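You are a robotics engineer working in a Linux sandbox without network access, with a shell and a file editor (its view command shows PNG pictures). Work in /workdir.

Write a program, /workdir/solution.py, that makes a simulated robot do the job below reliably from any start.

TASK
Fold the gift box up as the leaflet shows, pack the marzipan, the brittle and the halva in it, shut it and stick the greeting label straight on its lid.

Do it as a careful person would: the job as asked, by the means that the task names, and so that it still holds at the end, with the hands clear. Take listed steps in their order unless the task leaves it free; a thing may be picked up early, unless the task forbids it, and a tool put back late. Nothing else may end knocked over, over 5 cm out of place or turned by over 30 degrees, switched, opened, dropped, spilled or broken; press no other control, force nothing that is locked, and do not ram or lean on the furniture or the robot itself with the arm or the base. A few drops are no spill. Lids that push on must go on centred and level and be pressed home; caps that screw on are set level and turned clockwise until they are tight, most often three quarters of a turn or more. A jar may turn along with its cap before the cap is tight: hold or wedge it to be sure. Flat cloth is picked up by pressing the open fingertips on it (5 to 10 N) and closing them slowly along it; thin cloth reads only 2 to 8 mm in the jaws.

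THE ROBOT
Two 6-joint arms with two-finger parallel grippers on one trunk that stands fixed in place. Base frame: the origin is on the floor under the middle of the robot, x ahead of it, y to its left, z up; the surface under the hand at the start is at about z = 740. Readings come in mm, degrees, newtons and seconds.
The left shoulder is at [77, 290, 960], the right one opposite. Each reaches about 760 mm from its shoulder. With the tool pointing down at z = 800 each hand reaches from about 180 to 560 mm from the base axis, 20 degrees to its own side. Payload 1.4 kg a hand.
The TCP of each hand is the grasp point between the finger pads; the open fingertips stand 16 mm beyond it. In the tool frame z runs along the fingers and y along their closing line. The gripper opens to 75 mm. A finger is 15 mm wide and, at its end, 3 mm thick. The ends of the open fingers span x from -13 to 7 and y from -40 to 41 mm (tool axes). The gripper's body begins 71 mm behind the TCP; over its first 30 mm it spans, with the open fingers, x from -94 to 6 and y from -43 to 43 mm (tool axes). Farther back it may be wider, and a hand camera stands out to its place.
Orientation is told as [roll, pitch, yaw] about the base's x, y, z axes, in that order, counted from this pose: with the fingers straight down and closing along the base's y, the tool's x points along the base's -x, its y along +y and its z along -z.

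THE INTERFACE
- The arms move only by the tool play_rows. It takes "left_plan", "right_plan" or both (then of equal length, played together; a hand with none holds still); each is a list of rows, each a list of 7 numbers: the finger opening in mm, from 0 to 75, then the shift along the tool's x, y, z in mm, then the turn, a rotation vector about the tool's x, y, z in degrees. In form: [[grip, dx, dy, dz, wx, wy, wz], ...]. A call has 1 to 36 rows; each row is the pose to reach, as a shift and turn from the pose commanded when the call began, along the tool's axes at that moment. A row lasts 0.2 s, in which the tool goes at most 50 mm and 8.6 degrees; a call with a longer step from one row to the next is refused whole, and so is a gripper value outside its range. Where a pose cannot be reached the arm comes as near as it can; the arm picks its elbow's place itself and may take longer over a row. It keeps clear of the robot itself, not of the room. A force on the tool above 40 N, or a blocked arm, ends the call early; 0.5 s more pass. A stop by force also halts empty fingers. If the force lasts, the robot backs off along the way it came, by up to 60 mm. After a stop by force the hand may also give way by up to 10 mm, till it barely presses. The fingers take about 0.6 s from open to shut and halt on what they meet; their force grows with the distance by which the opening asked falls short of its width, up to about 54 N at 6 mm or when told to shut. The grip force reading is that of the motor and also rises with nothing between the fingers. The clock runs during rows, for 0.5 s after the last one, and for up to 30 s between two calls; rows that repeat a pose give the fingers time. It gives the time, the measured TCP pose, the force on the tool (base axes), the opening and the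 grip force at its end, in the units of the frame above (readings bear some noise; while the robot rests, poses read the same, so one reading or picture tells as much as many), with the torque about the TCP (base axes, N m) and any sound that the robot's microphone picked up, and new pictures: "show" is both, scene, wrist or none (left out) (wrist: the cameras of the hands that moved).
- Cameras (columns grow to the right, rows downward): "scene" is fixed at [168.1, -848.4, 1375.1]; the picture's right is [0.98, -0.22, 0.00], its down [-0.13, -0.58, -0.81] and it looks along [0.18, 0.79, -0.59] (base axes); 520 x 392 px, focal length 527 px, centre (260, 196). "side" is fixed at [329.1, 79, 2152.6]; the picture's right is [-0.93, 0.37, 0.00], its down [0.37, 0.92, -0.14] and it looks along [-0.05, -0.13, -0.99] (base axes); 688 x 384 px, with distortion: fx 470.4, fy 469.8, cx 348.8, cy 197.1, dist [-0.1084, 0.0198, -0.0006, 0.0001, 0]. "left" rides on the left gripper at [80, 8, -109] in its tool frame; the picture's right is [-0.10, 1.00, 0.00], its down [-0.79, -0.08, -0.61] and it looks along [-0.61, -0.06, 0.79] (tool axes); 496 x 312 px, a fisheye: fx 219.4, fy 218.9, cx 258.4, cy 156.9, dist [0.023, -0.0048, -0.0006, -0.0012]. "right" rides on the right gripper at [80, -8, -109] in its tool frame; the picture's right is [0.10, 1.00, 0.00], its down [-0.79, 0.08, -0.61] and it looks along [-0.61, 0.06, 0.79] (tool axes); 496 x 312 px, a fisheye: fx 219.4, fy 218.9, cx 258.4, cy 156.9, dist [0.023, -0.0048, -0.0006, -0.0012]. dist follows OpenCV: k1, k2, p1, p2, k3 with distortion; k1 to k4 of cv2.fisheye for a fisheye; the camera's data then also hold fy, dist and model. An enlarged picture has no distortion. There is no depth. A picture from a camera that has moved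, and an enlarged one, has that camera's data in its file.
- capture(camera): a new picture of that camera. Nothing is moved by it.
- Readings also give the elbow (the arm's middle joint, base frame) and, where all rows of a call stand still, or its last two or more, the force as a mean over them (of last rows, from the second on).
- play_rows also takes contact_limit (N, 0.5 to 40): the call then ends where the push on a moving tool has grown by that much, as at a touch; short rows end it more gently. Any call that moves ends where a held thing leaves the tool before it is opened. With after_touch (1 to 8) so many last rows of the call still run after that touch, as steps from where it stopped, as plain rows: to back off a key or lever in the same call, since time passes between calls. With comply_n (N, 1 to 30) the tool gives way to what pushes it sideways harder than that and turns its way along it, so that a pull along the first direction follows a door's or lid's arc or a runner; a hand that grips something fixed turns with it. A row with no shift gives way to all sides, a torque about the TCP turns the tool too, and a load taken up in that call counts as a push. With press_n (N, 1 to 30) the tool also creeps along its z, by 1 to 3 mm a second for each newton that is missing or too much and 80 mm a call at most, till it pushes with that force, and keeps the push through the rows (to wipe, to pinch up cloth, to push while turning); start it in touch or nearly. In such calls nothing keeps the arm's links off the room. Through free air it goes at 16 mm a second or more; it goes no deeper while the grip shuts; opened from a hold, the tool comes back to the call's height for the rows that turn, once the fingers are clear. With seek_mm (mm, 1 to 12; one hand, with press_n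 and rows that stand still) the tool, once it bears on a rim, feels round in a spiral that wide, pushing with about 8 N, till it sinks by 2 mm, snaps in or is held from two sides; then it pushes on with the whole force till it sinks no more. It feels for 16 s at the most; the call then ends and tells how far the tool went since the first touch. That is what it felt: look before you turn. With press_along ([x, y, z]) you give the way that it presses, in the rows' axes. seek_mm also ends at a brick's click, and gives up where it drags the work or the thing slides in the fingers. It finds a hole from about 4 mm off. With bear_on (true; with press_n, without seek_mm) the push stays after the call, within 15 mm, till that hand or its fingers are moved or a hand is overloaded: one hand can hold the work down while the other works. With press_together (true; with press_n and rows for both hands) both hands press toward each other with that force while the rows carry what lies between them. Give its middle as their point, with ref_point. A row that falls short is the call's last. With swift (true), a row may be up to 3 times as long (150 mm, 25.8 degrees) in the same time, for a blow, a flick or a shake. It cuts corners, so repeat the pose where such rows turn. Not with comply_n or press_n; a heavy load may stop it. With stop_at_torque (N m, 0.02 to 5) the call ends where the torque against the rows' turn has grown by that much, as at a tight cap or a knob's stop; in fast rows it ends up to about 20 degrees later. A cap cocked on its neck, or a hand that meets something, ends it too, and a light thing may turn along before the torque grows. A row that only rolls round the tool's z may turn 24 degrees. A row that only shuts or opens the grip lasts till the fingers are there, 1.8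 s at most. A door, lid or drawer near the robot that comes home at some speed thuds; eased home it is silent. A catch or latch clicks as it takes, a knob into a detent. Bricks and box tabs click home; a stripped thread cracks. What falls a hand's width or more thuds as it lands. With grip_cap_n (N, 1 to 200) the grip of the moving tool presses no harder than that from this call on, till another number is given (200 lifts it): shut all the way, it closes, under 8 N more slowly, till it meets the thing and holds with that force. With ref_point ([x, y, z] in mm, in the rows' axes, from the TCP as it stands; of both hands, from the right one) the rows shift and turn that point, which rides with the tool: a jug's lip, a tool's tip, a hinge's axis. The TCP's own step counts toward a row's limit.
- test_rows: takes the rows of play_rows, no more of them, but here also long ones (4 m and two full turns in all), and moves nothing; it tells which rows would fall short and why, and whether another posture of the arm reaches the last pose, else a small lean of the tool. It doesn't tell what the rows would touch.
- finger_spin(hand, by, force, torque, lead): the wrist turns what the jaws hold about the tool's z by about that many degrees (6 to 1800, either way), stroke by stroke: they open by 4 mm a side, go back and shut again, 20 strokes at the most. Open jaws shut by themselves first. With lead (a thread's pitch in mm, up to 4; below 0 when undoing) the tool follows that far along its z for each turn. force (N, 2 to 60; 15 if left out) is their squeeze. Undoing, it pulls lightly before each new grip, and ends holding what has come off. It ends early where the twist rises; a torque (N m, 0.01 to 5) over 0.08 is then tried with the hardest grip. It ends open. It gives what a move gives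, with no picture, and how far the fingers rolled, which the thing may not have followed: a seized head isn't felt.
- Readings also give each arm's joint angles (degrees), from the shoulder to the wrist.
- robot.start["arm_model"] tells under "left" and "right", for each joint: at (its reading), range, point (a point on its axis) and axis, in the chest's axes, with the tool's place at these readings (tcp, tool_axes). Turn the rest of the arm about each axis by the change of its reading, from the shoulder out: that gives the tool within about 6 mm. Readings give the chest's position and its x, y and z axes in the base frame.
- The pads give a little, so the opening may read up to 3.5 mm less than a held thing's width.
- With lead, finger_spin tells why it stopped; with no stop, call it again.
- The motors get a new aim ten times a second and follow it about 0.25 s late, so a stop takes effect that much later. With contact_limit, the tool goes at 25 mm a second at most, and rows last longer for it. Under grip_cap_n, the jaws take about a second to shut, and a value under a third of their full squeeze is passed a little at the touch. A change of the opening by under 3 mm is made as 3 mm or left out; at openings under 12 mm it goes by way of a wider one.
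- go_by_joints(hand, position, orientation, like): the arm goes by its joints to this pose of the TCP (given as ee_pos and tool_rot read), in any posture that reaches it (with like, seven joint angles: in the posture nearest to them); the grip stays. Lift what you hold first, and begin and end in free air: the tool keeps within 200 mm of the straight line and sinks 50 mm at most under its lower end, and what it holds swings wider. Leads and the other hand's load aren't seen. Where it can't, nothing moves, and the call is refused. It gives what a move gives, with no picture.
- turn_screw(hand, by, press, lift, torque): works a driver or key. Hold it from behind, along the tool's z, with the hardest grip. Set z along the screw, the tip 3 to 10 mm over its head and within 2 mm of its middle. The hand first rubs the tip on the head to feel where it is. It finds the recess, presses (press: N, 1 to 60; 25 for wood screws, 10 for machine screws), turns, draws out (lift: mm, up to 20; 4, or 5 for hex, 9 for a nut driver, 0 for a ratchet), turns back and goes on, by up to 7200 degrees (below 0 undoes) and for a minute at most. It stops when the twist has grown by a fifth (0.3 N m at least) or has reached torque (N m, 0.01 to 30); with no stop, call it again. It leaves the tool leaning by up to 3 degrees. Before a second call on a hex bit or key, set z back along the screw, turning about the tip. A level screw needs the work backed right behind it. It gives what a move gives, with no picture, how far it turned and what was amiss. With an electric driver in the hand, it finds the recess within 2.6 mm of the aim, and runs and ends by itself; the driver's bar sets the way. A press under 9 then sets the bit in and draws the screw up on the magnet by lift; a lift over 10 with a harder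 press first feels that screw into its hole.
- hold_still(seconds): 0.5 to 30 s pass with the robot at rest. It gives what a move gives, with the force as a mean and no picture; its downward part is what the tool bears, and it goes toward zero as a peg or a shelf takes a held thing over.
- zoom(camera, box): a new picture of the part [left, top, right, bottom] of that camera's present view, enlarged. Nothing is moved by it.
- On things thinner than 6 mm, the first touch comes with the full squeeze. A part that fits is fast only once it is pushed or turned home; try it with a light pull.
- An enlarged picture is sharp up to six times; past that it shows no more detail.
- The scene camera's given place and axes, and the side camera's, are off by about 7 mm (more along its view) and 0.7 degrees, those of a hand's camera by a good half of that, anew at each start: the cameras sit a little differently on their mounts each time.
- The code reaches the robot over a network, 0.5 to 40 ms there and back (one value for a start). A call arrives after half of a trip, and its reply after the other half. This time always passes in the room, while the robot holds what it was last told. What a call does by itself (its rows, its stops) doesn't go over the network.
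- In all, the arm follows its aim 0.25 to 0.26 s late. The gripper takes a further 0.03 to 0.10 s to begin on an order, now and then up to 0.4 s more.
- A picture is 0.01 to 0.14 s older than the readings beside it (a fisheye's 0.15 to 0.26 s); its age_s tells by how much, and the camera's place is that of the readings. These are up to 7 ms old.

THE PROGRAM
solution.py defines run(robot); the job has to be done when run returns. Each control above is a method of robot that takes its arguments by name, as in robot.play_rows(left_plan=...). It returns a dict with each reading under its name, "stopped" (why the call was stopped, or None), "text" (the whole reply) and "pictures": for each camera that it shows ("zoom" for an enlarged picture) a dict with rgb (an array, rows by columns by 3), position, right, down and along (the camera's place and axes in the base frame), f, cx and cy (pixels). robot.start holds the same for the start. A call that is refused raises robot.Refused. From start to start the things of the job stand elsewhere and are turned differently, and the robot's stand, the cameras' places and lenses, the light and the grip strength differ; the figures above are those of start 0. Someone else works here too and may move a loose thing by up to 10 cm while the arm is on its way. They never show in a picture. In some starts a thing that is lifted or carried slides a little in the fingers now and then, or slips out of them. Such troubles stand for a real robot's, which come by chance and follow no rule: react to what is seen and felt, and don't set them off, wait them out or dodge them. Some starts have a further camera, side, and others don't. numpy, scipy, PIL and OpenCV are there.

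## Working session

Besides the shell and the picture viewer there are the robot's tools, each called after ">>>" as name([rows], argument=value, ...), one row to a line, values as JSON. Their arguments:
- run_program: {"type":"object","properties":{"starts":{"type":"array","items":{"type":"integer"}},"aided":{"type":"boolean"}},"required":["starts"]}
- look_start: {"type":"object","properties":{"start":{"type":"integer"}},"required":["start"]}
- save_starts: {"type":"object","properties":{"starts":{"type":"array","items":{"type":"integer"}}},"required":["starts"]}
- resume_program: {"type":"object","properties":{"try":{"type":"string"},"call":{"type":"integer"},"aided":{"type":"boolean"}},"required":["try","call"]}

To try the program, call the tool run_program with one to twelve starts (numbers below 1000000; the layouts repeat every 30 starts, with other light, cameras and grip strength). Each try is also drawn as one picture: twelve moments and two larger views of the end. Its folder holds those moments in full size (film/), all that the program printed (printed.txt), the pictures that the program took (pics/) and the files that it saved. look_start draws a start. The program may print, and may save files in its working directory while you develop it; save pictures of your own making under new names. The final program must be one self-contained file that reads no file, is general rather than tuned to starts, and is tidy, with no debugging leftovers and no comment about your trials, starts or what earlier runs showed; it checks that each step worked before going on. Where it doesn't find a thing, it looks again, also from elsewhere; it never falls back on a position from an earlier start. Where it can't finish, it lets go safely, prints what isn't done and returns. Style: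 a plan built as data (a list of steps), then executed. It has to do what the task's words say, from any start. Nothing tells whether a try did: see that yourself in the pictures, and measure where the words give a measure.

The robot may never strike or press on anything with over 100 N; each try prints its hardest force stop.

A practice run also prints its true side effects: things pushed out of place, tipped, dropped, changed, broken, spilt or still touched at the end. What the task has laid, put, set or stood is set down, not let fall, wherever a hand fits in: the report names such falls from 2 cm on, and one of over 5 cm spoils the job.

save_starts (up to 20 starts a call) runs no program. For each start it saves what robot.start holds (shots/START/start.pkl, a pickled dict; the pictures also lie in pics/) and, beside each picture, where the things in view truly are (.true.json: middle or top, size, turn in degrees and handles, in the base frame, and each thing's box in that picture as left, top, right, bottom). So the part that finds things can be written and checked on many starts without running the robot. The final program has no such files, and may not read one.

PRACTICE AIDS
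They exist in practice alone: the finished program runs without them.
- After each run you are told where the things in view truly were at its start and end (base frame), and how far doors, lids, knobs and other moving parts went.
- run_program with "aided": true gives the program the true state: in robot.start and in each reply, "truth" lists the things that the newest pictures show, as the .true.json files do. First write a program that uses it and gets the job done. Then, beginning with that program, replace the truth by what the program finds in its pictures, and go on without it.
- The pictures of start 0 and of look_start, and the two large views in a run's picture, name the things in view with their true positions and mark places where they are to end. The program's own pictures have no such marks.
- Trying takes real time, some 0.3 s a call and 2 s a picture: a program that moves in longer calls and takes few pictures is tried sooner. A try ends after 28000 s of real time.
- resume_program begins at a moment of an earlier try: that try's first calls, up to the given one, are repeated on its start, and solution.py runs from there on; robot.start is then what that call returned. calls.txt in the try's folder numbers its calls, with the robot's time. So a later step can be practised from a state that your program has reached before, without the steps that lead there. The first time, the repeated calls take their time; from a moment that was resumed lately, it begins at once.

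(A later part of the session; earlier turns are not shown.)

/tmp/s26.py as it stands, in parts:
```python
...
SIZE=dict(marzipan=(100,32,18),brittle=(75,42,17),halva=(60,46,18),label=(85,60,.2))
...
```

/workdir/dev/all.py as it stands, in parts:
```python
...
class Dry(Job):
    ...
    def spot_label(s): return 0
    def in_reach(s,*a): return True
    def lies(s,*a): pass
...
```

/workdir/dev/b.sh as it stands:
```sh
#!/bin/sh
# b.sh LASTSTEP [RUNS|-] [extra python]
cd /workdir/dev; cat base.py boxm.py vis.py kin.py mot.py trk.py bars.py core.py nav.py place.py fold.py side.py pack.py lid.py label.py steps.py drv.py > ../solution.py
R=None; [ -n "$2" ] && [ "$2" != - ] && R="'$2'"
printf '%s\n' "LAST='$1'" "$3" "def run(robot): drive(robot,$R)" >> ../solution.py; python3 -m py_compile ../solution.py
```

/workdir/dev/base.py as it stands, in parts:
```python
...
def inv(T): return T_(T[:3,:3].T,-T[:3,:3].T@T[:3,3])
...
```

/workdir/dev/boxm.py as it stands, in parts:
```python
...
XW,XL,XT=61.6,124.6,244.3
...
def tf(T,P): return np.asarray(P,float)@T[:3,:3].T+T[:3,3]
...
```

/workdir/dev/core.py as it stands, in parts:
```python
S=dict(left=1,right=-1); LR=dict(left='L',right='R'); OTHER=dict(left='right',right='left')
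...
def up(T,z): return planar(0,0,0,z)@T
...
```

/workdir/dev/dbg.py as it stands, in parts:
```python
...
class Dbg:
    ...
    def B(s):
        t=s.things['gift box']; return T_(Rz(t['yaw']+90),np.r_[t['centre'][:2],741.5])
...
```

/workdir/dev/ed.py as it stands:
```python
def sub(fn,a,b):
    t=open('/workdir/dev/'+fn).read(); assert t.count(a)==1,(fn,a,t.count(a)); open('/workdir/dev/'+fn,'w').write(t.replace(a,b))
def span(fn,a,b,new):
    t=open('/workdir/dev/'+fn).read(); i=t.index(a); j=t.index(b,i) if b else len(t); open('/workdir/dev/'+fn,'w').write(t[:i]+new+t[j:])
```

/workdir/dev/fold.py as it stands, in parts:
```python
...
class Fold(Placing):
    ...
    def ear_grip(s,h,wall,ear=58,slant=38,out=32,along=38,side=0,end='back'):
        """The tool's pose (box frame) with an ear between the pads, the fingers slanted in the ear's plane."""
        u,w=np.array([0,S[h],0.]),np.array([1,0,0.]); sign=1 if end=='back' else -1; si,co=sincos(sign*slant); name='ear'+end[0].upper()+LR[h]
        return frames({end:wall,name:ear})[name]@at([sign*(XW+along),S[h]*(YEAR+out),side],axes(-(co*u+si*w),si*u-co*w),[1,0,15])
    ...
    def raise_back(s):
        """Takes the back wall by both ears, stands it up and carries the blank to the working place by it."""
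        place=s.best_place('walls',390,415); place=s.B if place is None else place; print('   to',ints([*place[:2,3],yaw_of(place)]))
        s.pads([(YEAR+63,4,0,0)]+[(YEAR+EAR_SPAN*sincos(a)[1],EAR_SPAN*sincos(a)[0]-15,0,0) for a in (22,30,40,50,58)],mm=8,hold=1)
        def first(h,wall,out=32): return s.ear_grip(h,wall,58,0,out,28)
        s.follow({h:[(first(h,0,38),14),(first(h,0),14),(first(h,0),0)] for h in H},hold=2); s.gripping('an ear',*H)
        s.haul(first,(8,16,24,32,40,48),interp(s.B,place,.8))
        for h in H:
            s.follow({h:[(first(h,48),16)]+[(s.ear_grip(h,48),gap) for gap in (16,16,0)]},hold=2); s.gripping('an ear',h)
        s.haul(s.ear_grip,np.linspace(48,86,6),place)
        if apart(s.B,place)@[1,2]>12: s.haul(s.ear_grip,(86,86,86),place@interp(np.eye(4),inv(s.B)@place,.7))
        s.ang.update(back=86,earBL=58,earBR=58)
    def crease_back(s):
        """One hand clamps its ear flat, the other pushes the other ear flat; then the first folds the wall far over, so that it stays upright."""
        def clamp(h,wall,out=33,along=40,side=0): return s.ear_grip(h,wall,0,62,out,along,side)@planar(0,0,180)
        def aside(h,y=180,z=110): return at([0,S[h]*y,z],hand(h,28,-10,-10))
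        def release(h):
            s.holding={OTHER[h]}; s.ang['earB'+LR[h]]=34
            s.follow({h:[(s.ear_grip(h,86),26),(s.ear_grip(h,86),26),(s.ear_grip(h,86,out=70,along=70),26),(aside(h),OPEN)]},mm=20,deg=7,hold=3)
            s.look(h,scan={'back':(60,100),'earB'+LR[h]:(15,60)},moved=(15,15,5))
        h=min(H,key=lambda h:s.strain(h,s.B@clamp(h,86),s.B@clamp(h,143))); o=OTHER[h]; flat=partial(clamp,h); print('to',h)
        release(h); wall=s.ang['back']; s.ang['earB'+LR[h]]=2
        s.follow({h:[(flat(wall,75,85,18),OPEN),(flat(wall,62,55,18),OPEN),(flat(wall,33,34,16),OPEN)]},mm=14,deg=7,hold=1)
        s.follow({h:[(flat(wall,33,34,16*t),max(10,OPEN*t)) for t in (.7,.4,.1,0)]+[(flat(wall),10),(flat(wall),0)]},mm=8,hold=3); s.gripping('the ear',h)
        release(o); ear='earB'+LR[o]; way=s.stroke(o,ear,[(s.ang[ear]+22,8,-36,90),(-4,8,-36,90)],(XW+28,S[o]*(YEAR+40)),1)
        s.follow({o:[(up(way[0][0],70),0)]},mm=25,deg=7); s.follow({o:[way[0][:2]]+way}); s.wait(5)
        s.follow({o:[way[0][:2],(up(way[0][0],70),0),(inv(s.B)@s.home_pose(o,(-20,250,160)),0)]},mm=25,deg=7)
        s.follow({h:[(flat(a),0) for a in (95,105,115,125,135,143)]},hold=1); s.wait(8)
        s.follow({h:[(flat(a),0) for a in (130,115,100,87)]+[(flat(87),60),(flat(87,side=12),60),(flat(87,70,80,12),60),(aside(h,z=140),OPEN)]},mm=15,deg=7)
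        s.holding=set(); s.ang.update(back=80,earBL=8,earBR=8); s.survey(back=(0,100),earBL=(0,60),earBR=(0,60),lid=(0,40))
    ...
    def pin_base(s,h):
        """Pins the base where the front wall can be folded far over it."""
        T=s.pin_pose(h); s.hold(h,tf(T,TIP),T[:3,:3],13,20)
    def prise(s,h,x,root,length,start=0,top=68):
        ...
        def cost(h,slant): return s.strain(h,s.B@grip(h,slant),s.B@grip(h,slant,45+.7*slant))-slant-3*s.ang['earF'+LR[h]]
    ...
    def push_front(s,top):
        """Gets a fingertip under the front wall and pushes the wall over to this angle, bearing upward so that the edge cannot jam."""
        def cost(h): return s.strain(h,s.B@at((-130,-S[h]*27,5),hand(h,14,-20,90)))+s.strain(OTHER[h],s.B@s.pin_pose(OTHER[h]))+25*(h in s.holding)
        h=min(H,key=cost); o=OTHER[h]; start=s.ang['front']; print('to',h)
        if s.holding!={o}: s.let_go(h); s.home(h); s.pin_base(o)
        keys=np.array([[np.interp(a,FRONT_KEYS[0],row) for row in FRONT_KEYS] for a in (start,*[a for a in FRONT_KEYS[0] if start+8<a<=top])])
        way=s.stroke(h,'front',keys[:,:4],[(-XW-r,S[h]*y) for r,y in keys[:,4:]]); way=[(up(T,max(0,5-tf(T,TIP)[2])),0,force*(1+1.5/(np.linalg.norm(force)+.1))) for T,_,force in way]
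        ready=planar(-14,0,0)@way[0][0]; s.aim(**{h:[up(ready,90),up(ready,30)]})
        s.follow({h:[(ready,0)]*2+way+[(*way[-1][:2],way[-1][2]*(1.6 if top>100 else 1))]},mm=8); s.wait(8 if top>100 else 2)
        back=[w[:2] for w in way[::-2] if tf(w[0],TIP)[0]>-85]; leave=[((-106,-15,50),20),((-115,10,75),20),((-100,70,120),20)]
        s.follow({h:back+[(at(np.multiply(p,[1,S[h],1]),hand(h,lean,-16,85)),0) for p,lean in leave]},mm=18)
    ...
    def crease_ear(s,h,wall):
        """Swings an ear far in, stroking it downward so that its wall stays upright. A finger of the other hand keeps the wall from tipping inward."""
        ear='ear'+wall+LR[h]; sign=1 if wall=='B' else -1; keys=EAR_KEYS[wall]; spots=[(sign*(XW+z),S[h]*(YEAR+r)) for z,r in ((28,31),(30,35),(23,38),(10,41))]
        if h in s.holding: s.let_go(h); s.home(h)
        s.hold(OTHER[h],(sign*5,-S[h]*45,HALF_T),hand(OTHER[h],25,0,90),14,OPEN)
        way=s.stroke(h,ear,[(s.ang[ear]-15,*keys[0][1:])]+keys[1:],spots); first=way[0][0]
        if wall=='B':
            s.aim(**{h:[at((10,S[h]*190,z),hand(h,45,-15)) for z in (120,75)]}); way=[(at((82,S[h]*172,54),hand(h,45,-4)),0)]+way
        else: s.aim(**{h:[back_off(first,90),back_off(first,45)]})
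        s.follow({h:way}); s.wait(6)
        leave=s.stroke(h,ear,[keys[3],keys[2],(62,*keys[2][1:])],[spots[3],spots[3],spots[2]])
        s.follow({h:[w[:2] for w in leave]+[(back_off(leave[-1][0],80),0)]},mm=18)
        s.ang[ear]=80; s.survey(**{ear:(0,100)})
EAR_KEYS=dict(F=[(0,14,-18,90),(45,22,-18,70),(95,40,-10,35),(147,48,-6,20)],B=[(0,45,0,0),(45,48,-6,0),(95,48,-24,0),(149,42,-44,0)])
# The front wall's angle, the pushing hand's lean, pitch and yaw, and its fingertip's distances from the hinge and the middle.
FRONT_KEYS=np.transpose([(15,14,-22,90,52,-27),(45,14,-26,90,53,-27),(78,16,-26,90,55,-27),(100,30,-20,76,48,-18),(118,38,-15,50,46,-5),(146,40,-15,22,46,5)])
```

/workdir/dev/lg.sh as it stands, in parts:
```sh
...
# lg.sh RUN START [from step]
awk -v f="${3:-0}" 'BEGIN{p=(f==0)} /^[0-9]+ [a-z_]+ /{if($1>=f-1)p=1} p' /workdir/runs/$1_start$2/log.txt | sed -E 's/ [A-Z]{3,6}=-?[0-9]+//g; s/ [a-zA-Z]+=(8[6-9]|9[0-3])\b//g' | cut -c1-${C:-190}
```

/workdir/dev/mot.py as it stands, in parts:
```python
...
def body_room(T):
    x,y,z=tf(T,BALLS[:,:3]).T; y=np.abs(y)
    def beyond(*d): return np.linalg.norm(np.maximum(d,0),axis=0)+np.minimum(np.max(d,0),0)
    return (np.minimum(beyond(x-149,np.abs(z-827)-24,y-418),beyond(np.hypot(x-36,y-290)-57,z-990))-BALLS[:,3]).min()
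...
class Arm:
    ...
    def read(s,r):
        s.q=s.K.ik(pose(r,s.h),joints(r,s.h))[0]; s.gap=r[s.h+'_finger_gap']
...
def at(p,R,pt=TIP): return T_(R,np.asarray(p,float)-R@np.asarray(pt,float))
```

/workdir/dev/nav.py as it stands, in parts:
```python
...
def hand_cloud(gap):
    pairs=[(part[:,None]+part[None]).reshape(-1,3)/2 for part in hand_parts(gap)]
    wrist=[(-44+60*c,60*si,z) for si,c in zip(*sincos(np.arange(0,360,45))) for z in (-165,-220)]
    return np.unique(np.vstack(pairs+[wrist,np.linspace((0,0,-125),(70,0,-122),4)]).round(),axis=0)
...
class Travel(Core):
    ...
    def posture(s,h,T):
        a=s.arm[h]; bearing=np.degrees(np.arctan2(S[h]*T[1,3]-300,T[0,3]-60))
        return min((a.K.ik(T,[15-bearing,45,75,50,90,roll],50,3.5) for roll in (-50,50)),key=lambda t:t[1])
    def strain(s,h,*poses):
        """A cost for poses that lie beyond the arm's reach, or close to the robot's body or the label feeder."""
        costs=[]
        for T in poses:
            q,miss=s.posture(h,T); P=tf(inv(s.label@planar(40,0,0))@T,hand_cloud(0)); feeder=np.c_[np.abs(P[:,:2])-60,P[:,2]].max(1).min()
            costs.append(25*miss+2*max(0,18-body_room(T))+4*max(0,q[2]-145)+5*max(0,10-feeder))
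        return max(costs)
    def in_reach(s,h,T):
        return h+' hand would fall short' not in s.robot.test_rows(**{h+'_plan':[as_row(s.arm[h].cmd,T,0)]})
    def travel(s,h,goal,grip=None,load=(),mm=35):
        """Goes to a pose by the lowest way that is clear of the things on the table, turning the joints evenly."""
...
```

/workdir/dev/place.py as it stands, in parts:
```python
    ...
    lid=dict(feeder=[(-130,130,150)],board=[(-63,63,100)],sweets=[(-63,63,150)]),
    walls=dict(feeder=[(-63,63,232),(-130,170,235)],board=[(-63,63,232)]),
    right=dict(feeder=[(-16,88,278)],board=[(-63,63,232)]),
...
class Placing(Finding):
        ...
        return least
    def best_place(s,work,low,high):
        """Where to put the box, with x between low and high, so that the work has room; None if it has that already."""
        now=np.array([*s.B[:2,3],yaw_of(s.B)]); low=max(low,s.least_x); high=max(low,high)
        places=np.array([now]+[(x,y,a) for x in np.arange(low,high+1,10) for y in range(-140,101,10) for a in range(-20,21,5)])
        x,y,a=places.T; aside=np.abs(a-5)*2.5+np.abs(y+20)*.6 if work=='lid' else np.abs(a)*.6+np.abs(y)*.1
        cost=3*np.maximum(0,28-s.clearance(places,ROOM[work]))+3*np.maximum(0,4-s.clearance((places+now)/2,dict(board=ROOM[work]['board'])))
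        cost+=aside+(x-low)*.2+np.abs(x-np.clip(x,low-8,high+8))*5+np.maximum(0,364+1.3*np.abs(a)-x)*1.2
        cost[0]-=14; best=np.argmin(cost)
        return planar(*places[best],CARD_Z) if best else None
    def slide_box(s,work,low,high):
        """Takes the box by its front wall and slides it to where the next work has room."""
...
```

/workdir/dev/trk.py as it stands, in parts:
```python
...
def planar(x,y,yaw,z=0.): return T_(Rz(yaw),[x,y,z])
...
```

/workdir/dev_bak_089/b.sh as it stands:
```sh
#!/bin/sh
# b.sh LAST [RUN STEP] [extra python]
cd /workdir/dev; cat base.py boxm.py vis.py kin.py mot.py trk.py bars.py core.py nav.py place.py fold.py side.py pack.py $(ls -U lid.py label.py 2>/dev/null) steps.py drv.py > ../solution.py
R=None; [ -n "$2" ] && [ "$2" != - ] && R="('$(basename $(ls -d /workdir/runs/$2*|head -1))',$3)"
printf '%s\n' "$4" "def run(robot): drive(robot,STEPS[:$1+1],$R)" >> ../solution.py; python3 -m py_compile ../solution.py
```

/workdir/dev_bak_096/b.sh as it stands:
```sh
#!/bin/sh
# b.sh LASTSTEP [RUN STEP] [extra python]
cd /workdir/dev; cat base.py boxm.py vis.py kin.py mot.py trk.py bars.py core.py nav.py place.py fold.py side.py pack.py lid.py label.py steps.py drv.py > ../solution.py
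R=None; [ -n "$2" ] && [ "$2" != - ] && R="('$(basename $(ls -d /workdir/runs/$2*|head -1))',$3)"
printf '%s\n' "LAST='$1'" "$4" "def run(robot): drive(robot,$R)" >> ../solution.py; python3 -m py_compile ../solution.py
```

```bash
cd /workdir; python3 - <<'E'
exec(open('/workdir/dev/ed.py').read())
sub('fold.py',"[(15,14,-22,90,52,-27),(45,14,-26,90,53,-27),(78,16,-26,90,55,-27),(100,30,-20,76,48,-18),(118,38,-15,50,46,-5),(146,40,-15,22,46,5)]","[(15,14,-22,90,52),(45,14,-26,90,53),(78,16,-26,90,54),(100,30,-20,76,48),(118,38,-15,50,46),(146,40,-15,22,46)]")
sub('fold.py',"[(-XW-r,S[h]*y) for r,y in keys[:,4:]]","[(-XW-r,S[h]*26) for r in keys[:,4]]")
sub('fold.py',"and its fingertip's distances from the hinge and the middle.","and its fingertip's distance from the hinge.")
sub('fold.py',"s.B@at((-130,-S[h]*27,5)","s.B@at((-130,S[h]*26,5)")
sub('fold.py',"leave=[((-106,-15,50),20),((-115,10,75),20),((-100,70,120),20)]","leave=[((-106,40,50),20),((-115,50,75),20),((-100,90,120),20)]")
sub('fold.py',"T[:3,:3],13,20)","T[:3,:3],15,20)")
sub('fold.py',"[(s.ang[ear]-15,*keys[0][1:])]","[(min(s.ang[ear],8)-15,*keys[0][1:])]")
E
dev/b.sh crease_front 132 'MAXT=0; TSTEP=("8","10"); TRACE=(3,"front","earFL","earFR")'
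```

```text
(no output)
```

>>> resume_program(try="132_start28", call=104, aided=true)

```text
start 28: the program ran to its end; ended at 273 s after 92 calls; force stops 0; side effects: none; picture: runs/136_start28/film.png
truly, at the start (base frame, mm): gift box middle [329.0, 10.0, 741.0], turned -86.0 degrees; marzipan middle [450.0, 361.0, 757.0], turned -63.0 degrees; gift box inside top [333.0, 10.0, 743.0], turned -86.0 degrees; brittle middle [520.0, 404.0, 756.0], turned -59.0 degrees; halva middle [590.0, 446.0, 757.0], turned -55.0 degrees; greeting label middle [449.0, -299.0, 815.0], turned -61.0 degrees; gift box front wall middle [237.0, 4.0, 741.0], turned to -0.0 degrees (shut 90.0, open 0.0); gift box right front ear middle [246.0, -118.0, 741.0], turned to -0.0 degrees (shut 90.0, open 0.0); gift box right outer wall middle [338.0, -120.0, 741.0], turned to 0.0 degrees (shut 90.0, open 0.0); gift box right wall top middle [341.0, -154.0, 741.0], turned to 0.0 degrees (shut 90.0, open 0.0); gift box right inner wall middle [343.0, -189.0, 741.0], turned to 0.0 degrees (shut 90.0, open 0.0); gift box back wall middle [422.0, 16.0, 741.0], turned to -0.0 degrees (shut 90.0, open 0.0); gift box right back ear middle [429.0, -106.0, 741.0], turned to 0.0 degrees (shut 90.0, open 0.0); gift box left front ear middle [229.0, 126.0, 741.0], turned to -0.0 degrees (shut 90.0, open 0.0); gift box left outer wall middle [320.0, 140.0, 741.0], turned to 0.0 degrees (shut 90.0, open 0.0); gift box left wall top middle [318.0, 174.0, 741.0], turned to 0.0 degrees (shut 90.0, open 0.0)
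truly, at the end (base frame, mm): gift box middle [332.0, 106.0, 789.0], turned -105.0 degrees; marzipan middle [452.0, 363.0, 757.0], turned -63.0 degrees; gift box inside top [336.0, 105.0, 787.0], turned -105.0 degrees; brittle middle [522.0, 406.0, 756.0], turned -59.0 degrees; halva middle [592.0, 449.0, 757.0], turned -55.0 degrees; greeting label middle [449.0, -299.0, 815.0], turned -61.0 degrees; gift box left front ear middle [345.0, 230.0, 860.0], turned to 7.8 degrees (shut 90.0, open 0.0); gift box front wall middle [309.0, 113.0, 863.0], turned to 70.7 degrees (shut 90.0, open 0.0); gift box left outer wall middle [367.0, 232.0, 789.0], turned to 0.8 degrees (shut 90.0, open 0.0); gift box left wall top middle [377.0, 265.0, 790.0], turned to 1.1 degrees (shut 90.0, open 0.0); gift box left inner wall middle [387.0, 298.0, 791.0], turned to 0.8 degrees (shut 90.0, open 0.0); gift box right front ear middle [276.0, -5.0, 862.0], turned to -0.0 degrees (shut 90.0, open 0.0); gift box right inner wall middle [280.0, -86.0, 790.0], turned to 0.1 degrees (shut 90.0, open 0.0); gift box right wall top middle [289.0, -53.0, 789.0], turned to 0.3 degrees (shut 90.0, open 0.0); gift box right outer wall middle [298.0, -19.0, 789.0], turned to 0.3 degrees (shut 90.0, open 0.0); gift box right back ear middle [367.0, -30.0, 747.0], turned to 11.4 degrees (shut 90.0, open 0.0)
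truly, parts that move: gift box front wall turns from 90 (shut) to 0 (open) degrees: -0 at the start, -0 to 136 on the way, 70.7 at the end; gift box right front ear turns from 90 (shut) to 0 (open) degrees: -0 at the start, -3 to 1 on the way, -0 at the end; gift box right outer wall turns from 90 (shut) to 0 (open) degrees: 0 at the start, 0 to 2.2 on the way, 0.3 at the end; gift box right wall top turns from 90 (shut) to 0 (open) degrees: 0 at the start, 0 to 0.5 on the way, 0.3 at the end; gift box right inner wall turns from 90 (shut) to 0 (open) degrees: 0 at the start, 0 to 0.2 on the way, 0.1 at the end; gift box back wall turns from 90 (shut) to 0 (open) degrees: -0 at the start, -0 to 78.3 on the way, 42.8 at the end; gift box right back ear turns from 90 (shut) to 0 (open) degrees: 0 at the start, 0 to 12.1 on the way, 11.4 at the end; gift box left front ear turns from 90 (shut) to 0 (open) degrees: -0 at the start, -4 to 31.8 on the way, 7.8 at the end
END 11recover 196 ['10crease_front@193']
```

```bash
cd /workdir; cat runs/136_start28/log.txt | cut -c1-200
```

```text
to left
    0 393,62,13,0  earFL=32 earFR=1 front=22 -123,24,4 e-5,-2,-1 F-3,4,3 F-5,-3,20
    3 393,62,13,0  earFL=32 earFR=1 front=28 -114,25,11 e1,-1,-1 F-1,0,-5 F-4,-4,20
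    6 395,64,12,0  earFL=32 earFR=1 front=47 -100,29,36 e-3,3,-4 F-4,-1,-7 F-5,-3,19
    9 399,67,10,0  earFL=32 earFR=1 front=73 -71,33,51 e-1,7,-1 F-1,-6,-2 F-3,-3,18
    12 399,67,10,0  earFL=32 earFR=1 front=93 -51,30,49 e6,4,1 F0,-4,-1 F-2,-3,19
    0 399,67,10,0  earFL=32 earFR=1 front=50 -105,41,47 e1,1,-3 F4,-3,-2 F-4,-3,20
    3 399,67,10,0  earFL=32 earFR=1 front=50 -99,87,122 e1,-3,2 F-2,-1,-4 F-4,-2,18
8 raise_front @ 137 399,67,10,0 EARFL=32 back=75 earBR=12 front=50
   held 399,67,10  back=75 earBR=12 front=42 e-2,-0,1 e-2,0,-2
9 flatten_front_ears @ 147 399,67,10,0  back=75 earBR=12 front=42
to left
    0 399,67,10,0  earFL=7 earFR=1 front=42 -111,27,25 e-2,1,-1 F-3,4,2 F-3,-3,18
    3 399,67,10,0  earFL=7 earFR=1 front=59 -95,25,41 e5,-1,3 F-2,-0,-5 F-2,-2,19
    6 399,67,10,0  earFL=8 earFR=1 front=90 -65,28,54 e6,2,2 F2,-6,-2 F-4,-2,18
    9 399,67,10,0  earFL=7 earFR=1 front=108 -47,28,47 e5,2,1 F-10,2,4 F-3,-3,20
    12 400,67,10,0  earFL=1 earFR=1 front=126 -31,28,39 e6,2,0 F-10,2,7 F-2,-3,18
    15 400,67,10,0  earFL=-0 earFR=-0 front=134 -28,23,32 e-3,-3,3 F-10,2,13 F-2,-2,17
   held 400,67,9  back=75 earBR=12 front=136 e-1,-3,3 e1,1,-2
    0 400,67,9,0  earFL=6 earFR=-1 front=106 -50,25,45 e-2,-1,0 F4,-2,-3 F-2,-2,18
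    3 389,75,10,3  earFL=8 earFR=-1 front=80 -81,36,54 e25,-4,4 F11,-4,-9 F-2,-0,18
    6 365,93,0,42  earFL=8 earFR=-0 front=44 -78,67,130 e22,-23,10 F5,-6,-9 F-3,1,15
  look#5 lr 192 0.25 d25,31,50 front=21(71)
fold the front wall up: the box is not to be made out
```

```bash
cd /workdir; python3 - <<'E'
exec(open('/workdir/dev/ed.py').read())
sub('fold.py',"[(-XW-r,S[h]*26) for r in keys[:,4]]","[(-XW-r,S[h]*(44 if top>100 else 27)) for r in keys[:,4]]")
sub('fold.py',"leave=[((-106,40,50),20),((-115,50,75),20),((-100,90,120),20)]","leave=[((-106,45,50),20),((-115,55,75),20),((-100,90,120),20)]")
E
dev/b.sh crease_front 132 'MAXT=0'; cat dev/sh2.py
```

```text
exec(open('/workdir/dev/lib.py').read())
import os
def getrun(a): return sorted(glob.glob('/workdir/runs/*'),key=os.path.getmtime)[-1] if a=='-' else glob.glob(f'/workdir/runs/{a}*')[0]
def views_of(e): return [View(p,C,[(*e['hands'][h],h==c) for h in H],pv[:3,3],er[[0,3]]) for c,(p,C,pv,er) in zip(e['hs'],e['views'])]
if __name__=='__main__':
    log,peeks=pickle.load(open(getrun(sys.argv[1])+'/log.pkl','rb')); ims=[]; W=int(os.environ.get('W',400))
    for a in sys.argv[2:]:
        if a[0]=='p':
            for i in (eval(f'[{a[1:]}]') if a[1:] else range(len(peeks))): ims.append((f'p{i} {peeks[i][0]}',(255*(peeks[i][1]/255.)**.7).astype(np.uint8)))
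        else:
            for i in eval(f'[{a}]'):
                e=log[i]
                for v,E in zip(views_of(e),e['shifts']): ims.append((f"{i} {e['step']}",draw_edges(v,E@e['B'],e['ang'],max(1,W/496))))
    out=[]
    for n,a in ims:
        a=cv2.resize(a,(W,int(a.shape[0]*W/a.shape[1])),interpolation=cv2.INTER_AREA); cv2.putText(a,n,(3,14),0,.5,(255,255,0),1,cv2.LINE_AA); out.append(a)
    save('a.png',tile(out,min(len(out),int(os.environ.get('N',4)))))
```

>>> resume_program(try="132_start28", call=104, aided=true)

```text
start 28: the program ran to its end; ended at 264 s after 30 calls; force stops 0; side effects: none; picture: runs/137_start28/film.png
truly, at the start (base frame, mm): gift box middle [329.0, 10.0, 741.0], turned -86.0 degrees; marzipan middle [450.0, 361.0, 757.0], turned -63.0 degrees; gift box inside top [333.0, 10.0, 743.0], turned -86.0 degrees; brittle middle [520.0, 404.0, 756.0], turned -59.0 degrees; halva middle [590.0, 446.0, 757.0], turned -55.0 degrees; greeting label middle [449.0, -299.0, 815.0], turned -61.0 degrees; gift box front wall middle [237.0, 4.0, 741.0], turned to -0.0 degrees (shut 90.0, open 0.0); gift box right front ear middle [246.0, -118.0, 741.0], turned to -0.0 degrees (shut 90.0, open 0.0); gift box right outer wall middle [338.0, -120.0, 741.0], turned to 0.0 degrees (shut 90.0, open 0.0); gift box right wall top middle [341.0, -154.0, 741.0], turned to 0.0 degrees (shut 90.0, open 0.0); gift box right inner wall middle [343.0, -189.0, 741.0], turned to 0.0 degrees (shut 90.0, open 0.0); gift box back wall middle [422.0, 16.0, 741.0], turned to -0.0 degrees (shut 90.0, open 0.0); gift box right back ear middle [429.0, -106.0, 741.0], turned to 0.0 degrees (shut 90.0, open 0.0); gift box left front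 ear middle [229.0, 126.0, 741.0], turned to -0.0 degrees (shut 90.0, open 0.0); gift box left outer wall middle [320.0, 140.0, 741.0], turned to 0.0 degrees (shut 90.0, open 0.0); gift box left wall top middle [318.0, 174.0, 741.0], turned to 0.0 degrees (shut 90.0, open 0.0)
truly, at the end (base frame, mm): gift box middle [400.0, 68.0, 741.0], turned -81.0 degrees; marzipan middle [450.0, 361.0, 757.0], turned -63.0 degrees; gift box inside top [404.0, 68.0, 743.0], turned -81.0 degrees; brittle middle [520.0, 404.0, 756.0], turned -59.0 degrees; halva middle [590.0, 446.0, 757.0], turned -55.0 degrees; greeting label middle [449.0, -299.0, 815.0], turned -61.0 degrees; gift box left lid wing middle [476.0, 191.0, 861.0], turned to -0.5 degrees (shut 90.0, open 0.0); gift box right lid wing middle [510.0, -27.0, 861.0], turned to 0.1 degrees (shut 90.0, open 0.0); gift box left front ear middle [320.0, 179.0, 772.0], turned to 8.0 degrees (shut 90.0, open 0.0); gift box right front ear middle [352.0, -63.0, 771.0], turned to -1.2 degrees (shut 90.0, open 0.0); gift box right back ear middle [482.0, -43.0, 772.0], turned to 12.0 degrees (shut 90.0, open 0.0); gift box left back ear middle [448.0, 199.0, 771.0], turned to 4.2 degrees (shut 90.0, open 0.0); gift box left wall top middle [375.0, 231.0, 742.0], turned to 1.2 degrees (shut 90.0, open 0.0); gift box right wall top middle [425.0, -95.0, 742.0], turned to 0.4 degrees (shut 90.0, open 0.0); gift box left inner wall middle [370.0, 265.0, 743.0], turned to 0.8 degrees (shut 90.0, open 0.0); gift box right inner wall middle [431.0, -129.0, 742.0], turned to 0.1 degrees (shut 90.0, open 0.0)
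truly, parts that move: gift box front wall turns from 90 (shut) to 0 (open) degrees: -0 at the start, -0 to 135.3 on the way, 80.1 at the end; gift box right front ear turns from 90 (shut) to 0 (open) degrees: -0 at the start, -1.9 to 1 on the way, -1.2 at the end; gift box right outer wall turns from 90 (shut) to 0 (open) degrees: 0 at the start, 0 to 0.1 on the way, 0 at the end; gift box right wall top turns from 90 (shut) to 0 (open) degrees: 0 at the start, 0 to 0.5 on the way, 0.4 at the end; gift box right inner wall turns from 90 (shut) to 0 (open) degrees: 0 at the start, 0 to 0.2 on the way, 0.1 at the end; gift box back wall turns from 90 (shut) to 0 (open) degrees: -0 at the start, -0 to 78.3 on the way, 75 at the end; gift box right back ear turns from 90 (shut) to 0 (open) degrees: 0 at the start, 0 to 12.1 on the way, 12 at the end; gift box left front ear turns from 90 (shut) to 0 (open) degrees: -0 at the start, -3.7 to 31.8 on the way, 8 at the end
END 10crease_front 134 []
```

```bash
cd /workdir; cat runs/137_start28/log.txt | cut -c1-200
```

```text
to left
8 raise_front @ 111 400,68,9,0  back=75 earBR=12 earFL=32 front=49
   held 400,68,9  back=75 earBR=12 front=39 e-1,0,0 e-2,1,-2
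9 flatten_front_ears @ 121 400,68,9,0  back=75 earBR=12 front=39
to left
   held 401,68,9  back=75 earBL=4 earBR=12 front=135 e-2,-3,3 e1,1,-2
10 crease_front @ 134 400,68,9,0 FRONT=81 BACK=74 earBL=4 earBR=12 earFL=8
```

```bash
cd /workdir; cat dev/fchk.py; python3 - <<'E'
exec(open('/workdir/dev/ed.py').read())
sub('place.py',"walls=dict(feeder=[(-63,63,232),(-130,170,235)],","walls=dict(feeder=[(-63,63,226),(-130,170,215)],")
sub('place.py',"else np.abs(a)*.6+np.abs(y)*.1","else np.abs(a)*.6+np.abs(y)*.1+4*np.maximum(0,a-5)*(work=='walls')")
E
OMP_NUM_THREADS=1 BL=4 EL=2 python3 dev/all.py crease_front | cut -c1-250; python3 dev/fchk.py $(seq -s, 0 29) | cut -c1-200
```

```text
"""feeder clearance of the right hand in dry trails: python3 dev/fchk.py 0,4 [steps]"""
exec(open('/workdir/dev/geo.py').read())
import json
for i in sys.argv[1].split(','):
    L=[t for f in glob.glob(f'/workdir/shots/{i}/pics/*.true.json') for t in json.load(open(f))['things'] if t['name']=='greeting label'][0]
    label=planar(*L['centre'][:2],L['yaw']+90,815); out={}; q=None
    for step,h,B,T,g,ang,E,n,_ in pickle.load(open(f'/workdir/runs/dry{i}_/trail.pkl','rb')):
        if h!='right' or step[:4] in('take','star') or T[1,3]>label[1,3]+330 or T[2,3]>900: continue
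        if len(sys.argv)>2 and not step.startswith(tuple(sys.argv[2:])): continue
        q=reach(h,T,q)[0]
        for k,P in parts(h,T,g,q).items():
            for t,l,w in ((label@planar(40,0,0),120,118),(label,85,60)):
                Q=tf(inv(t),P); d=np.c_[np.abs(Q[:,:2])-[l/2,w/2],Q[:,2]]; v=(np.linalg.norm(np.maximum(d,0),axis=1)+np.minimum(d.max(1),0)).min()
                if v<out.get(step,(14,))[0]: out[step]=(v,k,tf(inv(B)@T,TIP).round().astype(int).tolist(),(inv(B)@T)[:3,2].round(2).tolist())
    print(i,np.round(tf(inv(B),label[:3,3])),*[f'\n   {s} {v[0]:.0f} {v[1]} {v[2]} {v[3]}' for s,v in out.items()])
0 288,-128,-7 D288,-98,3 >400,-90,0 >left >right 5 >right >right | 
1 379,-35,-3 >390,0,0 >right >right 5 >right >right | raise_front:rb3
2 274,2,-28 >390,-70,0 >left >right 5 >right >right | raise_back:rb-1q155 raise_front:rb3
3 235,-115,-3 D225,-95,7 >390,-70,0 >left >right 5 >right >right | raise_front:rb3
4 397,-82,-30 D297,-132,-5 >390,-120,5 >left >right 10 >left >left | raise_back:rF13 crease_back:le2S8 lift_front:rF14 raise_front:lb3
5 242,-21,-2 >390,-10,-5 >left >left 10 >left >left | raise_front:lb1
6 304,100,32 D284,80,27 >390,30,0 >left >right 5 >right >right | lift_front:rF11 raise_front:rb3
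7 317,-31,-7 >390,-20,0 >left >right 5 >right >right | raise_front:rb3
8 258,-9,4 >390,-100,0 >left >right 5 >left >left | raise_front:lb3
9 295,-152,23 D275,-112,28 >400,-100,-5 >left >left 10 >left >left | raise_back:lb-0 raise_back:rF12
10 279,-105,3 >390,-130,0 >left >left 5 >left >left | raise_front:lb3
11 276,-7,21 >390,20,0 >left >left 5 >left >left | raise_front:lb3
12 462,-98,-29 D392,-58,1 >392,-58,1 >left >right 5 >right >right | drag_blank:le4
13 299,-137,28 >410,-140,-5 >left >right 5 >left >left | 
14 282,16,6 >390,-80,0 >left >right 5 >right >right | raise_front:rb3
15 315,-141,4 D305,-111,4 >410,-90,-20 >left >right -5 >right >right | crease_back:rq160 raise_front:rb3
16 360,-109,-8 D360,-89,-3 >390,-90,0 >left >right 5 >left >left | raise_front:lb3
17 317,89,-8 >390,0,5 >right >right 10 >right >right | prise_back_ears:lS15 crease_back:rF0 lift_front:rF14 raise_front:rb1
18 345,-86,18 >390,-20,0 >left >right 5 >right >right | raise_front:rb3
19 258,31,4 >390,-30,5 >left >right 10 >right >right | raise_front:rb1
20 268,-120,2 >390,-140,0 >right >right 5 >left >left | crease_back:rF3 raise_front:lb3
21 409,16,4 >390,0,0 >right >right 5 >right >right | raise_front:rb3
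22 341,-159,19 >390,-110,0 >left >right 5 >left >left | raise_front:lb3
23 450,-157,-11 D390,-107,9 >390,-80,0 >left >right 5 >right >right | raise_front:rb3
24 348,-42,-16 D328,-62,-11 >390,-80,0 >left >right 5 >right >right | raise_front:rb3
25 353,-28,-8 D343,-8,-8 >390,0,0 >left >left 5 >left >left | raise_front:lb3
26 288,24,-26 >390,0,0 >right >right 5 >right >right | raise_front:rb3
27 310,-24,10 >390,-50,5 >right >right 10 >right >right | crease_back:rF6 raise_front:rb1
28 329,10,4 D319,30,9 >390,30,5 >left >right 10 >right >right | crease_back:lq157 lift_front:rF14 raise_front:rb1
29 428,-21,17 D398,-21,7 >390,0,0 >left >left 5 >left >left | raise_front:lb3
0 [   9. -318.   74.]
1 [  78. -422.   74.]
2 [ -60. -323.   74.]
3 [ -13. -322.   74.]
4 [  97. -278.   74.] 
   lift_front -9 wrist [-63, -112, 48] [-0.57, 0.52, -0.63]
5 [  19. -332.   74.]
6 [  22. -320.   74.]
7 [  79. -342.   74.]
8 [   3. -368.   74.]
9 [  55. -270.   74.]
10 [  26. -332.   74.]
11 [  -1. -321.   74.]
12 [ 152. -426.   74.]
13 [  18. -336.   74.]
14 [ -14. -353.   74.]
15 [ 123. -303.   74.]
16 [  78. -323.   74.]
17 [  73. -300.   74.] 
   crease_back -12 f+ [48, -145, 49] [-0.06, 0.47, -0.88]
18 [  44. -385.   74.]
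19 [  -2. -315.   74.]
20 [  42. -352.   74.] 
   crease_back 2 f+ [47, -155, 56] [-0.06, 0.47, -0.88]
21 [ 180. -330.   74.]
22 [  58. -373.   74.]
23 [ 136. -395.   74.]
24 [  93. -328.   74.]
25 [  89. -349.   74.]
26 [  34. -353.   74.]
27 [  52. -344.   74.] 
   crease_back 3 f+ [47, -155, 56] [-0.06, 0.47, -0.88]
28 [  30. -333.   74.]
29 [ 183. -425.   74.]
```

```bash
cd /workdir; python3 - <<'E'
exec(open('/workdir/dev/ed.py').read())
sub('place.py',"def best_place(s,work,low,high):","def best_place(s,work,low,high,effort=None):")
sub('place.py',"+4*np.maximum(0,a-5)*(work=='walls')","")
sub('place.py',"cost[0]-=14; best=np.argmin(cost)\n","""cost[0]-=14; best=np.argmin(cost)
        if effort: best=min(np.argsort(cost)[:60:2],key=lambda i:cost[i]+effort(planar(*places[i],CARD_Z)))
""")
sub('fold.py',"place=s.best_place('walls',390,415);","place=s.best_place('walls',390,415,lambda B:min(s.clamp_strain(h,B) for h in H));")
sub('fold.py',"""    def crease_back(s):""","""    def clamp(s,h,wall,out=33,along=40,side=0):
        \"\"\"The tool's pose (box frame) that holds a back ear flat in the plane of its wall.\"\"\"
        return s.ear_grip(h,wall,0,62,out,along,side)@planar(0,0,180)
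    def clamp_strain(s,h,B): return s.strain(h,B@s.clamp(h,86,62,55,18),B@s.clamp(h,86),B@s.clamp(h,143))
    def crease_back(s):""")
sub('fold.py',"        def clamp(h,wall,out=33,along=40,side=0): return s.ear_grip(h,wall,0,62,out,along,side)@planar(0,0,180)\n","")
sub('fold.py',"h=min(H,key=lambda h:s.strain(h,s.B@clamp(h,86),s.B@clamp(h,143))); o=OTHER[h]; flat=partial(clamp,h)","h=min(H,key=lambda h:s.clamp_strain(h,s.B)); o=OTHER[h]; flat=partial(s.clamp,h)")
sub('fold.py',"[(15,14,-22,90,52),(45,14,-26,90,53),(78,16,-26,90,54)","[(15,14,-20,90,52),(45,14,-26,90,53),(78,16,-26,90,54)")
E
time OMP_NUM_THREADS=1 BL=4 EL=2 python3 dev/all.py crease_front | cut -c1-250; python3 dev/fchk.py $(seq -s, 0 29) | grep -B1 '^  ' | cut -c1-200
```

```text
0 288,-128,-7 D288,-98,3 >400,-90,0 >left >right 5 >right >right | 
1 379,-35,-3 >400,0,5 >right >right 10 >right >right | 
2 274,2,-28 >390,-60,-5 >left >left 10 >left >left | raise_back:rb-1q155 raise_front:lb2
3 235,-115,-3 D225,-95,7 >410,-70,0 >left >left 10 >left >left | 
4 397,-82,-30 D297,-132,-5 >410,-110,0 >left >left 10 >left >left | raise_back:rF13 crease_back:lS0
5 242,-21,-2 >400,0,-5 >left >left 10 >left >left | 
6 304,100,32 D284,80,27 >390,60,5 >right >right 10 >right >right | raise_front:rb2
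7 317,-31,-7 >390,0,10 >right >right 10 >right >right | raise_front:rb1
8 258,-9,4 >390,-100,0 >left >right 5 >left >left | 
9 295,-152,23 D275,-112,28 >400,-100,-5 >left >left 10 >left >left | raise_back:lb-0 raise_back:rF12
10 279,-105,3 >410,-130,0 >left >left 10 >left >left | 
11 276,-7,21 >390,40,5 >right >right 10 >right >right | raise_front:rb2
12 462,-98,-29 D392,-58,1 >392,-58,1 >left >right 5 >right >right | drag_blank:le4
13 299,-137,28 >410,-140,-5 >left >right 5 >left >left | 
14 282,16,6 >400,-80,0 >left >right 5 >right >right | 
15 315,-141,4 D305,-111,4 >400,-90,-20 >left >right -10 >left >left | raise_back:rq157 crease_back:rq162
16 360,-109,-8 D360,-89,-3 >390,-90,0 >left >right 5 >left >left | 
17 317,89,-8 >390,40,15 >right >left -10 >left >left | prise_back_ears:lS15 crease_back:lq158 raise_front:lb-7 crease_front:lb-1
18 345,-86,18 >400,-20,-5 >left >left 10 >left >left | 
19 258,31,4 >400,-30,-15 >left >right 0 >right >right | lift_front:rF1 raise_front:rb3
20 268,-120,2 >390,-130,-5 >left >left 10 >left >left | raise_front:lb2
21 409,16,4 >400,-10,-5 >left >left 10 >left >left | 
22 341,-159,19 >390,-110,0 >left >right 5 >left >left | 
23 450,-157,-11 D390,-107,9 >390,-107,9 >right >left -5 >left >left | raise_front:lb3
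24 348,-42,-16 D328,-62,-11 >390,-80,0 >left >right 5 >right >right | 
25 353,-28,-8 D343,-8,-8 >400,10,-5 >left >left 10 >left >left | 
26 288,24,-26 >400,0,5 >right >right 10 >right >right | 
27 310,-24,10 >390,-30,10 >right >left -5 >left >left | raise_front:lb1
28 329,10,4 D319,30,9 >390,60,20 >right >left -10 >right >right | raise_back:lq159 crease_back:rF13 crease_back:lq161 raise_front:rb4
29 428,-21,17 D398,-21,7 >398,-21,7 >right >right 10 >right >right | 
28 [ -67. -358.   74.] 
   crease_back 13 f- [47, -155, 56] [-0.06, 0.47, -0.88]
real	1m11.649s
user	2m18.948s
sys	0m0.813s
```

```bash
cd /workdir; python3 - <<'E'
exec(open('/workdir/dev/ed.py').read())
span('nav.py',"    def strain(s,h,*poses):","    def in_reach",'''    def strain(s,h,*poses):
        """A cost for poses that lie beyond the arm's reach, or close to the robot's body, the label feeder or the sweets."""
        blocks=[(s.label@planar(40,0,0),120,120)]+[(up(T,SIZE[n][2]),*SIZE[n][:2]) for n,T in s.sweets.items()]; costs=[]
        for T in poses:
            q,miss=s.posture(h,T); near=99
            for top,*size in blocks:
                P=tf(inv(top)@T,hand_cloud(0)); near=min(near,np.c_[np.abs(P[:,:2])-np.divide(size,2),P[:,2]].max(1).min())
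            costs.append(25*miss+2*max(0,18-body_room(T))+4*max(0,q[2]-145)+5*max(0,10-near))
        return max(costs)
''')
sub('place.py',"else np.abs(a)*.6+np.abs(y)*.1","else np.abs(a)*.6+np.abs(y)*.1+6*np.maximum(0,np.abs(a)-10)*(work=='walls')")
sub('place.py',"np.argsort(cost)[:60:2]","np.argsort(cost)[:50]")
E
time OMP_NUM_THREADS=1 BL=2 EL=2 python3 dev/all.py crease_front "[0,3,4,9,15,17,19,28,23,27,6]" | cut -c1-250; python3 dev/fchk.py 0,3,4,9,15,17,19,28,23,27,6 | grep -B1 '^  ' | cut -c1-200
```

```text
0 288,-128,-7 D288,-98,3 >400,-90,0 >left >right 5 >right >right | 
3 235,-115,-3 D225,-95,7 >400,-70,0 >left >right 5 >right >right | 
4 397,-82,-30 D297,-132,-5 >410,-100,-5 >left >left 10 >left >left | raise_back:rF13
9 295,-152,23 D275,-112,28 >400,-100,-5 >left >left 10 >left >left | raise_back:lb-0 raise_back:rF12
15 315,-141,4 D305,-111,4 >390,-110,0 >left >right 5 >left >left | 
17 317,89,-8 >390,20,10 >right >right 10 >right >right | prise_back_ears:lS15 crease_back:rF7 raise_front:rb1
19 258,31,4 >400,-30,0 >left >right 5 >right >right | 
28 329,10,4 D319,30,9 >390,60,10 >right >right 10 >right >right | crease_back:rF10 crease_back:lq157 raise_front:rb1
23 450,-157,-11 D390,-107,9 >390,-107,9 >right >left -5 >left >left | 
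27 310,-24,10 >390,-30,10 >right >left -5 >left >left | raise_front:lb1
6 304,100,32 D284,80,27 >390,60,5 >right >right 10 >right >right | 
17 [  43. -324.   74.] 
   crease_back 2 rail [48, -145, 49] [-0.06, 0.47, -0.88]
--
28 [  -4. -364.   74.] 
   crease_back 9 rail [48, -145, 49] [-0.06, 0.47, -0.88]
real	0m31.716s
user	0m58.419s
sys	0m0.367s
```

```bash
cd /workdir; for s in 1 3 5; do echo == $s; grep -n -B6 -A3 "did not rise" runs/112_start$s/log.txt | sed -E 's/ [A-Z]{3,6}=-?[0-9]+//g' | cut -c1-210; done; ls runs | grep 112
```

```text
== 1
40-   HEARD 203 click, click
41-   press 23 -13,0,22 1,-1,-8
42-17 lock_side right @ 210 417,-20,4,0 earBL=86 earBR=90 earFL=85 earFR=90 innerR=92 outerR=90 topR=88
43-18 slide_box left @ 210 417,-20,4,0 earBL=86 earBR=90 earFL=85 earFR=90 innerR=92 outerR=90 topR=88
44-19 hold_side_wall right @ 214 415,-18,5,0 back=88 earBR=90 earFR=90 front=88 innerR=92 outerR=90 topR=88
45-   held 415,-32,5 earBR=90 earFL=85 earFR=90 innerL=30 innerR=92 outerL=41 outerR=90 topL=31 topR=88 e-3,21,1 e-10,-14,-8
46:lift the left side flap: the side flap did not rise
47-  look#30 lr 950 0.82 d-9,-0,-0 innerL=48(16)
48-21 recover @ 235 417,-23,5,0 earBL=86 earFL=84 earFR=90 innerL=16 innerR=93 outerR=90 topL=13 topR=87
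49-22 slide_box left @ 235 417,-23,5,0 earBL=86 earFL=84 earFR=90 innerL=16 innerR=93 outerR=90 topL=13 topR=87
== 3
37-   press 15 -9,-0,17 -7,-1,-4
38-17 lock_side right @ 216 399,-75,24,0 earBL=84 earBR=90 earFL=85 earFR=90 innerR=99 outerR=90 topR=80
39-   to 372,-100,0
40-18 slide_box left @ 228 371,-98,3,0 earBL=84 earBR=90 earFL=85 earFR=90 innerR=99 outerR=90 topR=80
41-19 hold_side_wall right @ 232 371,-99,2,0 back=88 earBR=90 earFR=90 front=88 innerR=100 outerR=90 topR=80
42-   held 372,-105,2 earBR=90 earFL=85 earFR=90 innerL=7 innerR=100 outerL=46 outerR=90 topL=46 topR=81 e-2,26,3 e-7,-7,-5
43:lift the left side flap: the side flap did not rise
44-  look#38 lr 833 0.70 d-2,-8,-3 innerL=48(6)
45-21 recover @ 253 372,-103,2,0 earBL=84 earFL=85 earFR=90 innerL=6 innerR=100 outerR=90 topL=26 topR=80
46-  look#39 r 469 0.71 d1,-7,-2 innerL=48(6)
== 5
28-11 crease_ear left F @ 145 406,-7,-1,0 back=70 earBR=83 earFL=90 earFR=85 front=77
29-   held 406,-7,-1  back=68 earBL=146 earBR=83 earFL=90 earFR=85 front=77 e-2,3,-1 e-3,-2,-0
30-12 crease_ear left B @ 159 406,-7,-1,0 back=68 earBR=83 earFL=90 earFR=85 front=77
31-   to 392,30,-20
32-13 slide_box right @ 172 386,37,-19,0 earBL=86 earBR=83 earFL=90 earFR=85
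33-   held 387,38,-19  back=68 earBL=86 earBR=83 earFL=90 earFR=85 front=82 innerR=40 outerR=46 topR=16 e-3,5,1 e-10,-29,1
34:lift the right side flap: the side flap did not rise
35-  look#28 lr 1402 0.82 d9,-2,-1 innerR=0(27) outerR=38(20)
36-15 recover @ 197 390,36,-19,0 earBL=86 earBR=83 earFL=90 earFR=85 innerR=27 outerR=20 topR=8
37-  look#29 l 649 0.84 d11,-3,-1 innerR=0(27)
112_start1
112_start2
112_start3
112_start4
112_start5
112_start6
```

```bash
cd /workdir; dev/b.sh "lift_side" 112 'MAXT=0; TSTEP=("20","14"); TRACE=(2,"outerL","topL","innerL","earFL","earBL","front","back"); TPEEK=dict(size=150,at=(0,120,50))'
```

```text
(no output)
```

>>> resume_program(try="112_start1", call=214, aided=true)

```text
start 1: the program ran to its end; ended at 484 s after 88 calls; force stops 0; side effects: eid box right side is still touched; eid box right inner is still touched; picture: runs/138_start1/film.png
truly, at the start (base frame, mm): gift box middle [379.0, -35.0, 741.0], turned -93.0 degrees; marzipan middle [504.0, 319.0, 757.0], turned -117.0 degrees; gift box inside top [383.0, -35.0, 743.0], turned -93.0 degrees; brittle middle [580.0, 286.0, 756.0], turned -113.0 degrees; halva middle [655.0, 254.0, 757.0], turned -109.0 degrees; greeting label middle [468.0, -422.0, 815.0], turned -89.0 degrees; gift box right front ear middle [281.0, -152.0, 741.0], turned to -0.0 degrees (shut 90.0, open 0.0); gift box front wall middle [286.0, -30.0, 741.0], turned to 0.0 degrees (shut 90.0, open 0.0); gift box right outer wall middle [372.0, -164.0, 741.0], turned to 0.0 degrees (shut 90.0, open 0.0); gift box right wall top middle [370.0, -199.0, 741.0], turned to 0.0 degrees (shut 90.0, open 0.0); gift box right inner wall middle [369.0, -233.0, 741.0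], turned to 0.0 degrees (shut 90.0, open 0.0); gift box right back ear middle [464.0, -162.0, 741.0], turned to 0.0 degrees (shut 90.0, open 0.0); gift box back wall middle [472.0, -39.0, 741.0], turned to -0.0 degrees (shut 90.0, open 0.0); gift box left front ear middle [294.0, 92.0, 741.0], turned to -0.0 degrees (shut 90.0, open 0.0); gift box left outer wall middle [386.0, 95.0, 741.0], turned to 0.0 degrees (shut 90.0, open 0.0); gift box left wall top middle [387.0, 130.0, 741.0], turned to 0.0 degrees (shut 90.0, open 0.0)
truly, at the end (base frame, mm): gift box middle [414.0, -25.0, 741.0], turned -85.0 degrees; marzipan middle [504.0, 319.0, 757.0], turned -117.0 degrees; gift box inside top [418.0, -25.0, 743.0], turned -85.0 degrees; brittle middle [580.0, 286.0, 756.0], turned -113.0 degrees; halva middle [655.0, 254.0, 757.0], turned -109.0 degrees; greeting label middle [468.0, -422.0, 815.0], turned -89.0 degrees; gift box right front ear middle [388.0, -123.0, 773.0], turned to 89.5 degrees (shut 90.0, open 0.0); gift box right inner wall middle [422.0, -117.0, 774.0], turned to 92.8 degrees (shut 90.0, open 0.0); gift box right outer wall middle [423.0, -123.0, 773.0], turned to 89.7 degrees (shut 90.0, open 0.0); gift box right wall top middle [423.0, -120.0, 805.0], turned to 87.6 degrees (shut 90.0, open 0.0); gift box right back ear middle [458.0, -117.0, 773.0], turned to 89.5 degrees (shut 90.0, open 0.0); gift box left inner wall middle [401.0, 126.0, 819.0], turned to 4.3 degrees (shut 90.0, open 0.0); gift box front wall middle [352.0, -31.0, 773.0], turned to 88.0 degrees (shut 90.0, open 0.0); gift box right lid wing middle [491.0, -129.0, 865.0], turned to -1.2 degrees (shut 90.0, open 0.0); gift box left wall top middle [401.0, 121.0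, 786.0], turned to 37.7 degrees (shut 90.0, open 0.0); gift box back wall middle [477.0, -20.0, 773.0], turned to 88.0 degrees (shut 90.0, open 0.0)
truly, parts that move: gift box right front ear turns from 90 (shut) to 0 (open) degrees: -0 at the start, -8.1 to 147.4 on the way, 89.5 at the end; gift box front wall turns from 90 (shut) to 0 (open) degrees: 0 at the start, 0 to 138.8 on the way, 88 at the end; gift box right outer wall turns from 90 (shut) to 0 (open) degrees: 0 at the start, 0 to 90.4 on the way, 89.7 at the end; gift box right wall top turns from 90 (shut) to 0 (open) degrees: 0 at the start, 0 to 88.9 on the way, 87.6 at the end; gift box right inner wall turns from 90 (shut) to 0 (open) degrees: 0 at the start, -1.2 to 122 on the way, 92.8 at the end; gift box right back ear turns from 90 (shut) to 0 (open) degrees: 0 at the start, 0 to 145.9 on the way, 89.5 at the end; gift box back wall turns from 90 (shut) to 0 (open) degrees: -0 at the start, -0 to 138.9 on the way, 88 at the end; gift box left front ear turns from 90 (shut) to 0 (open) degrees: -0 at the start, -8.1 to 145.1 on the way, 85 at the end
END 20lift_side 302 []
```

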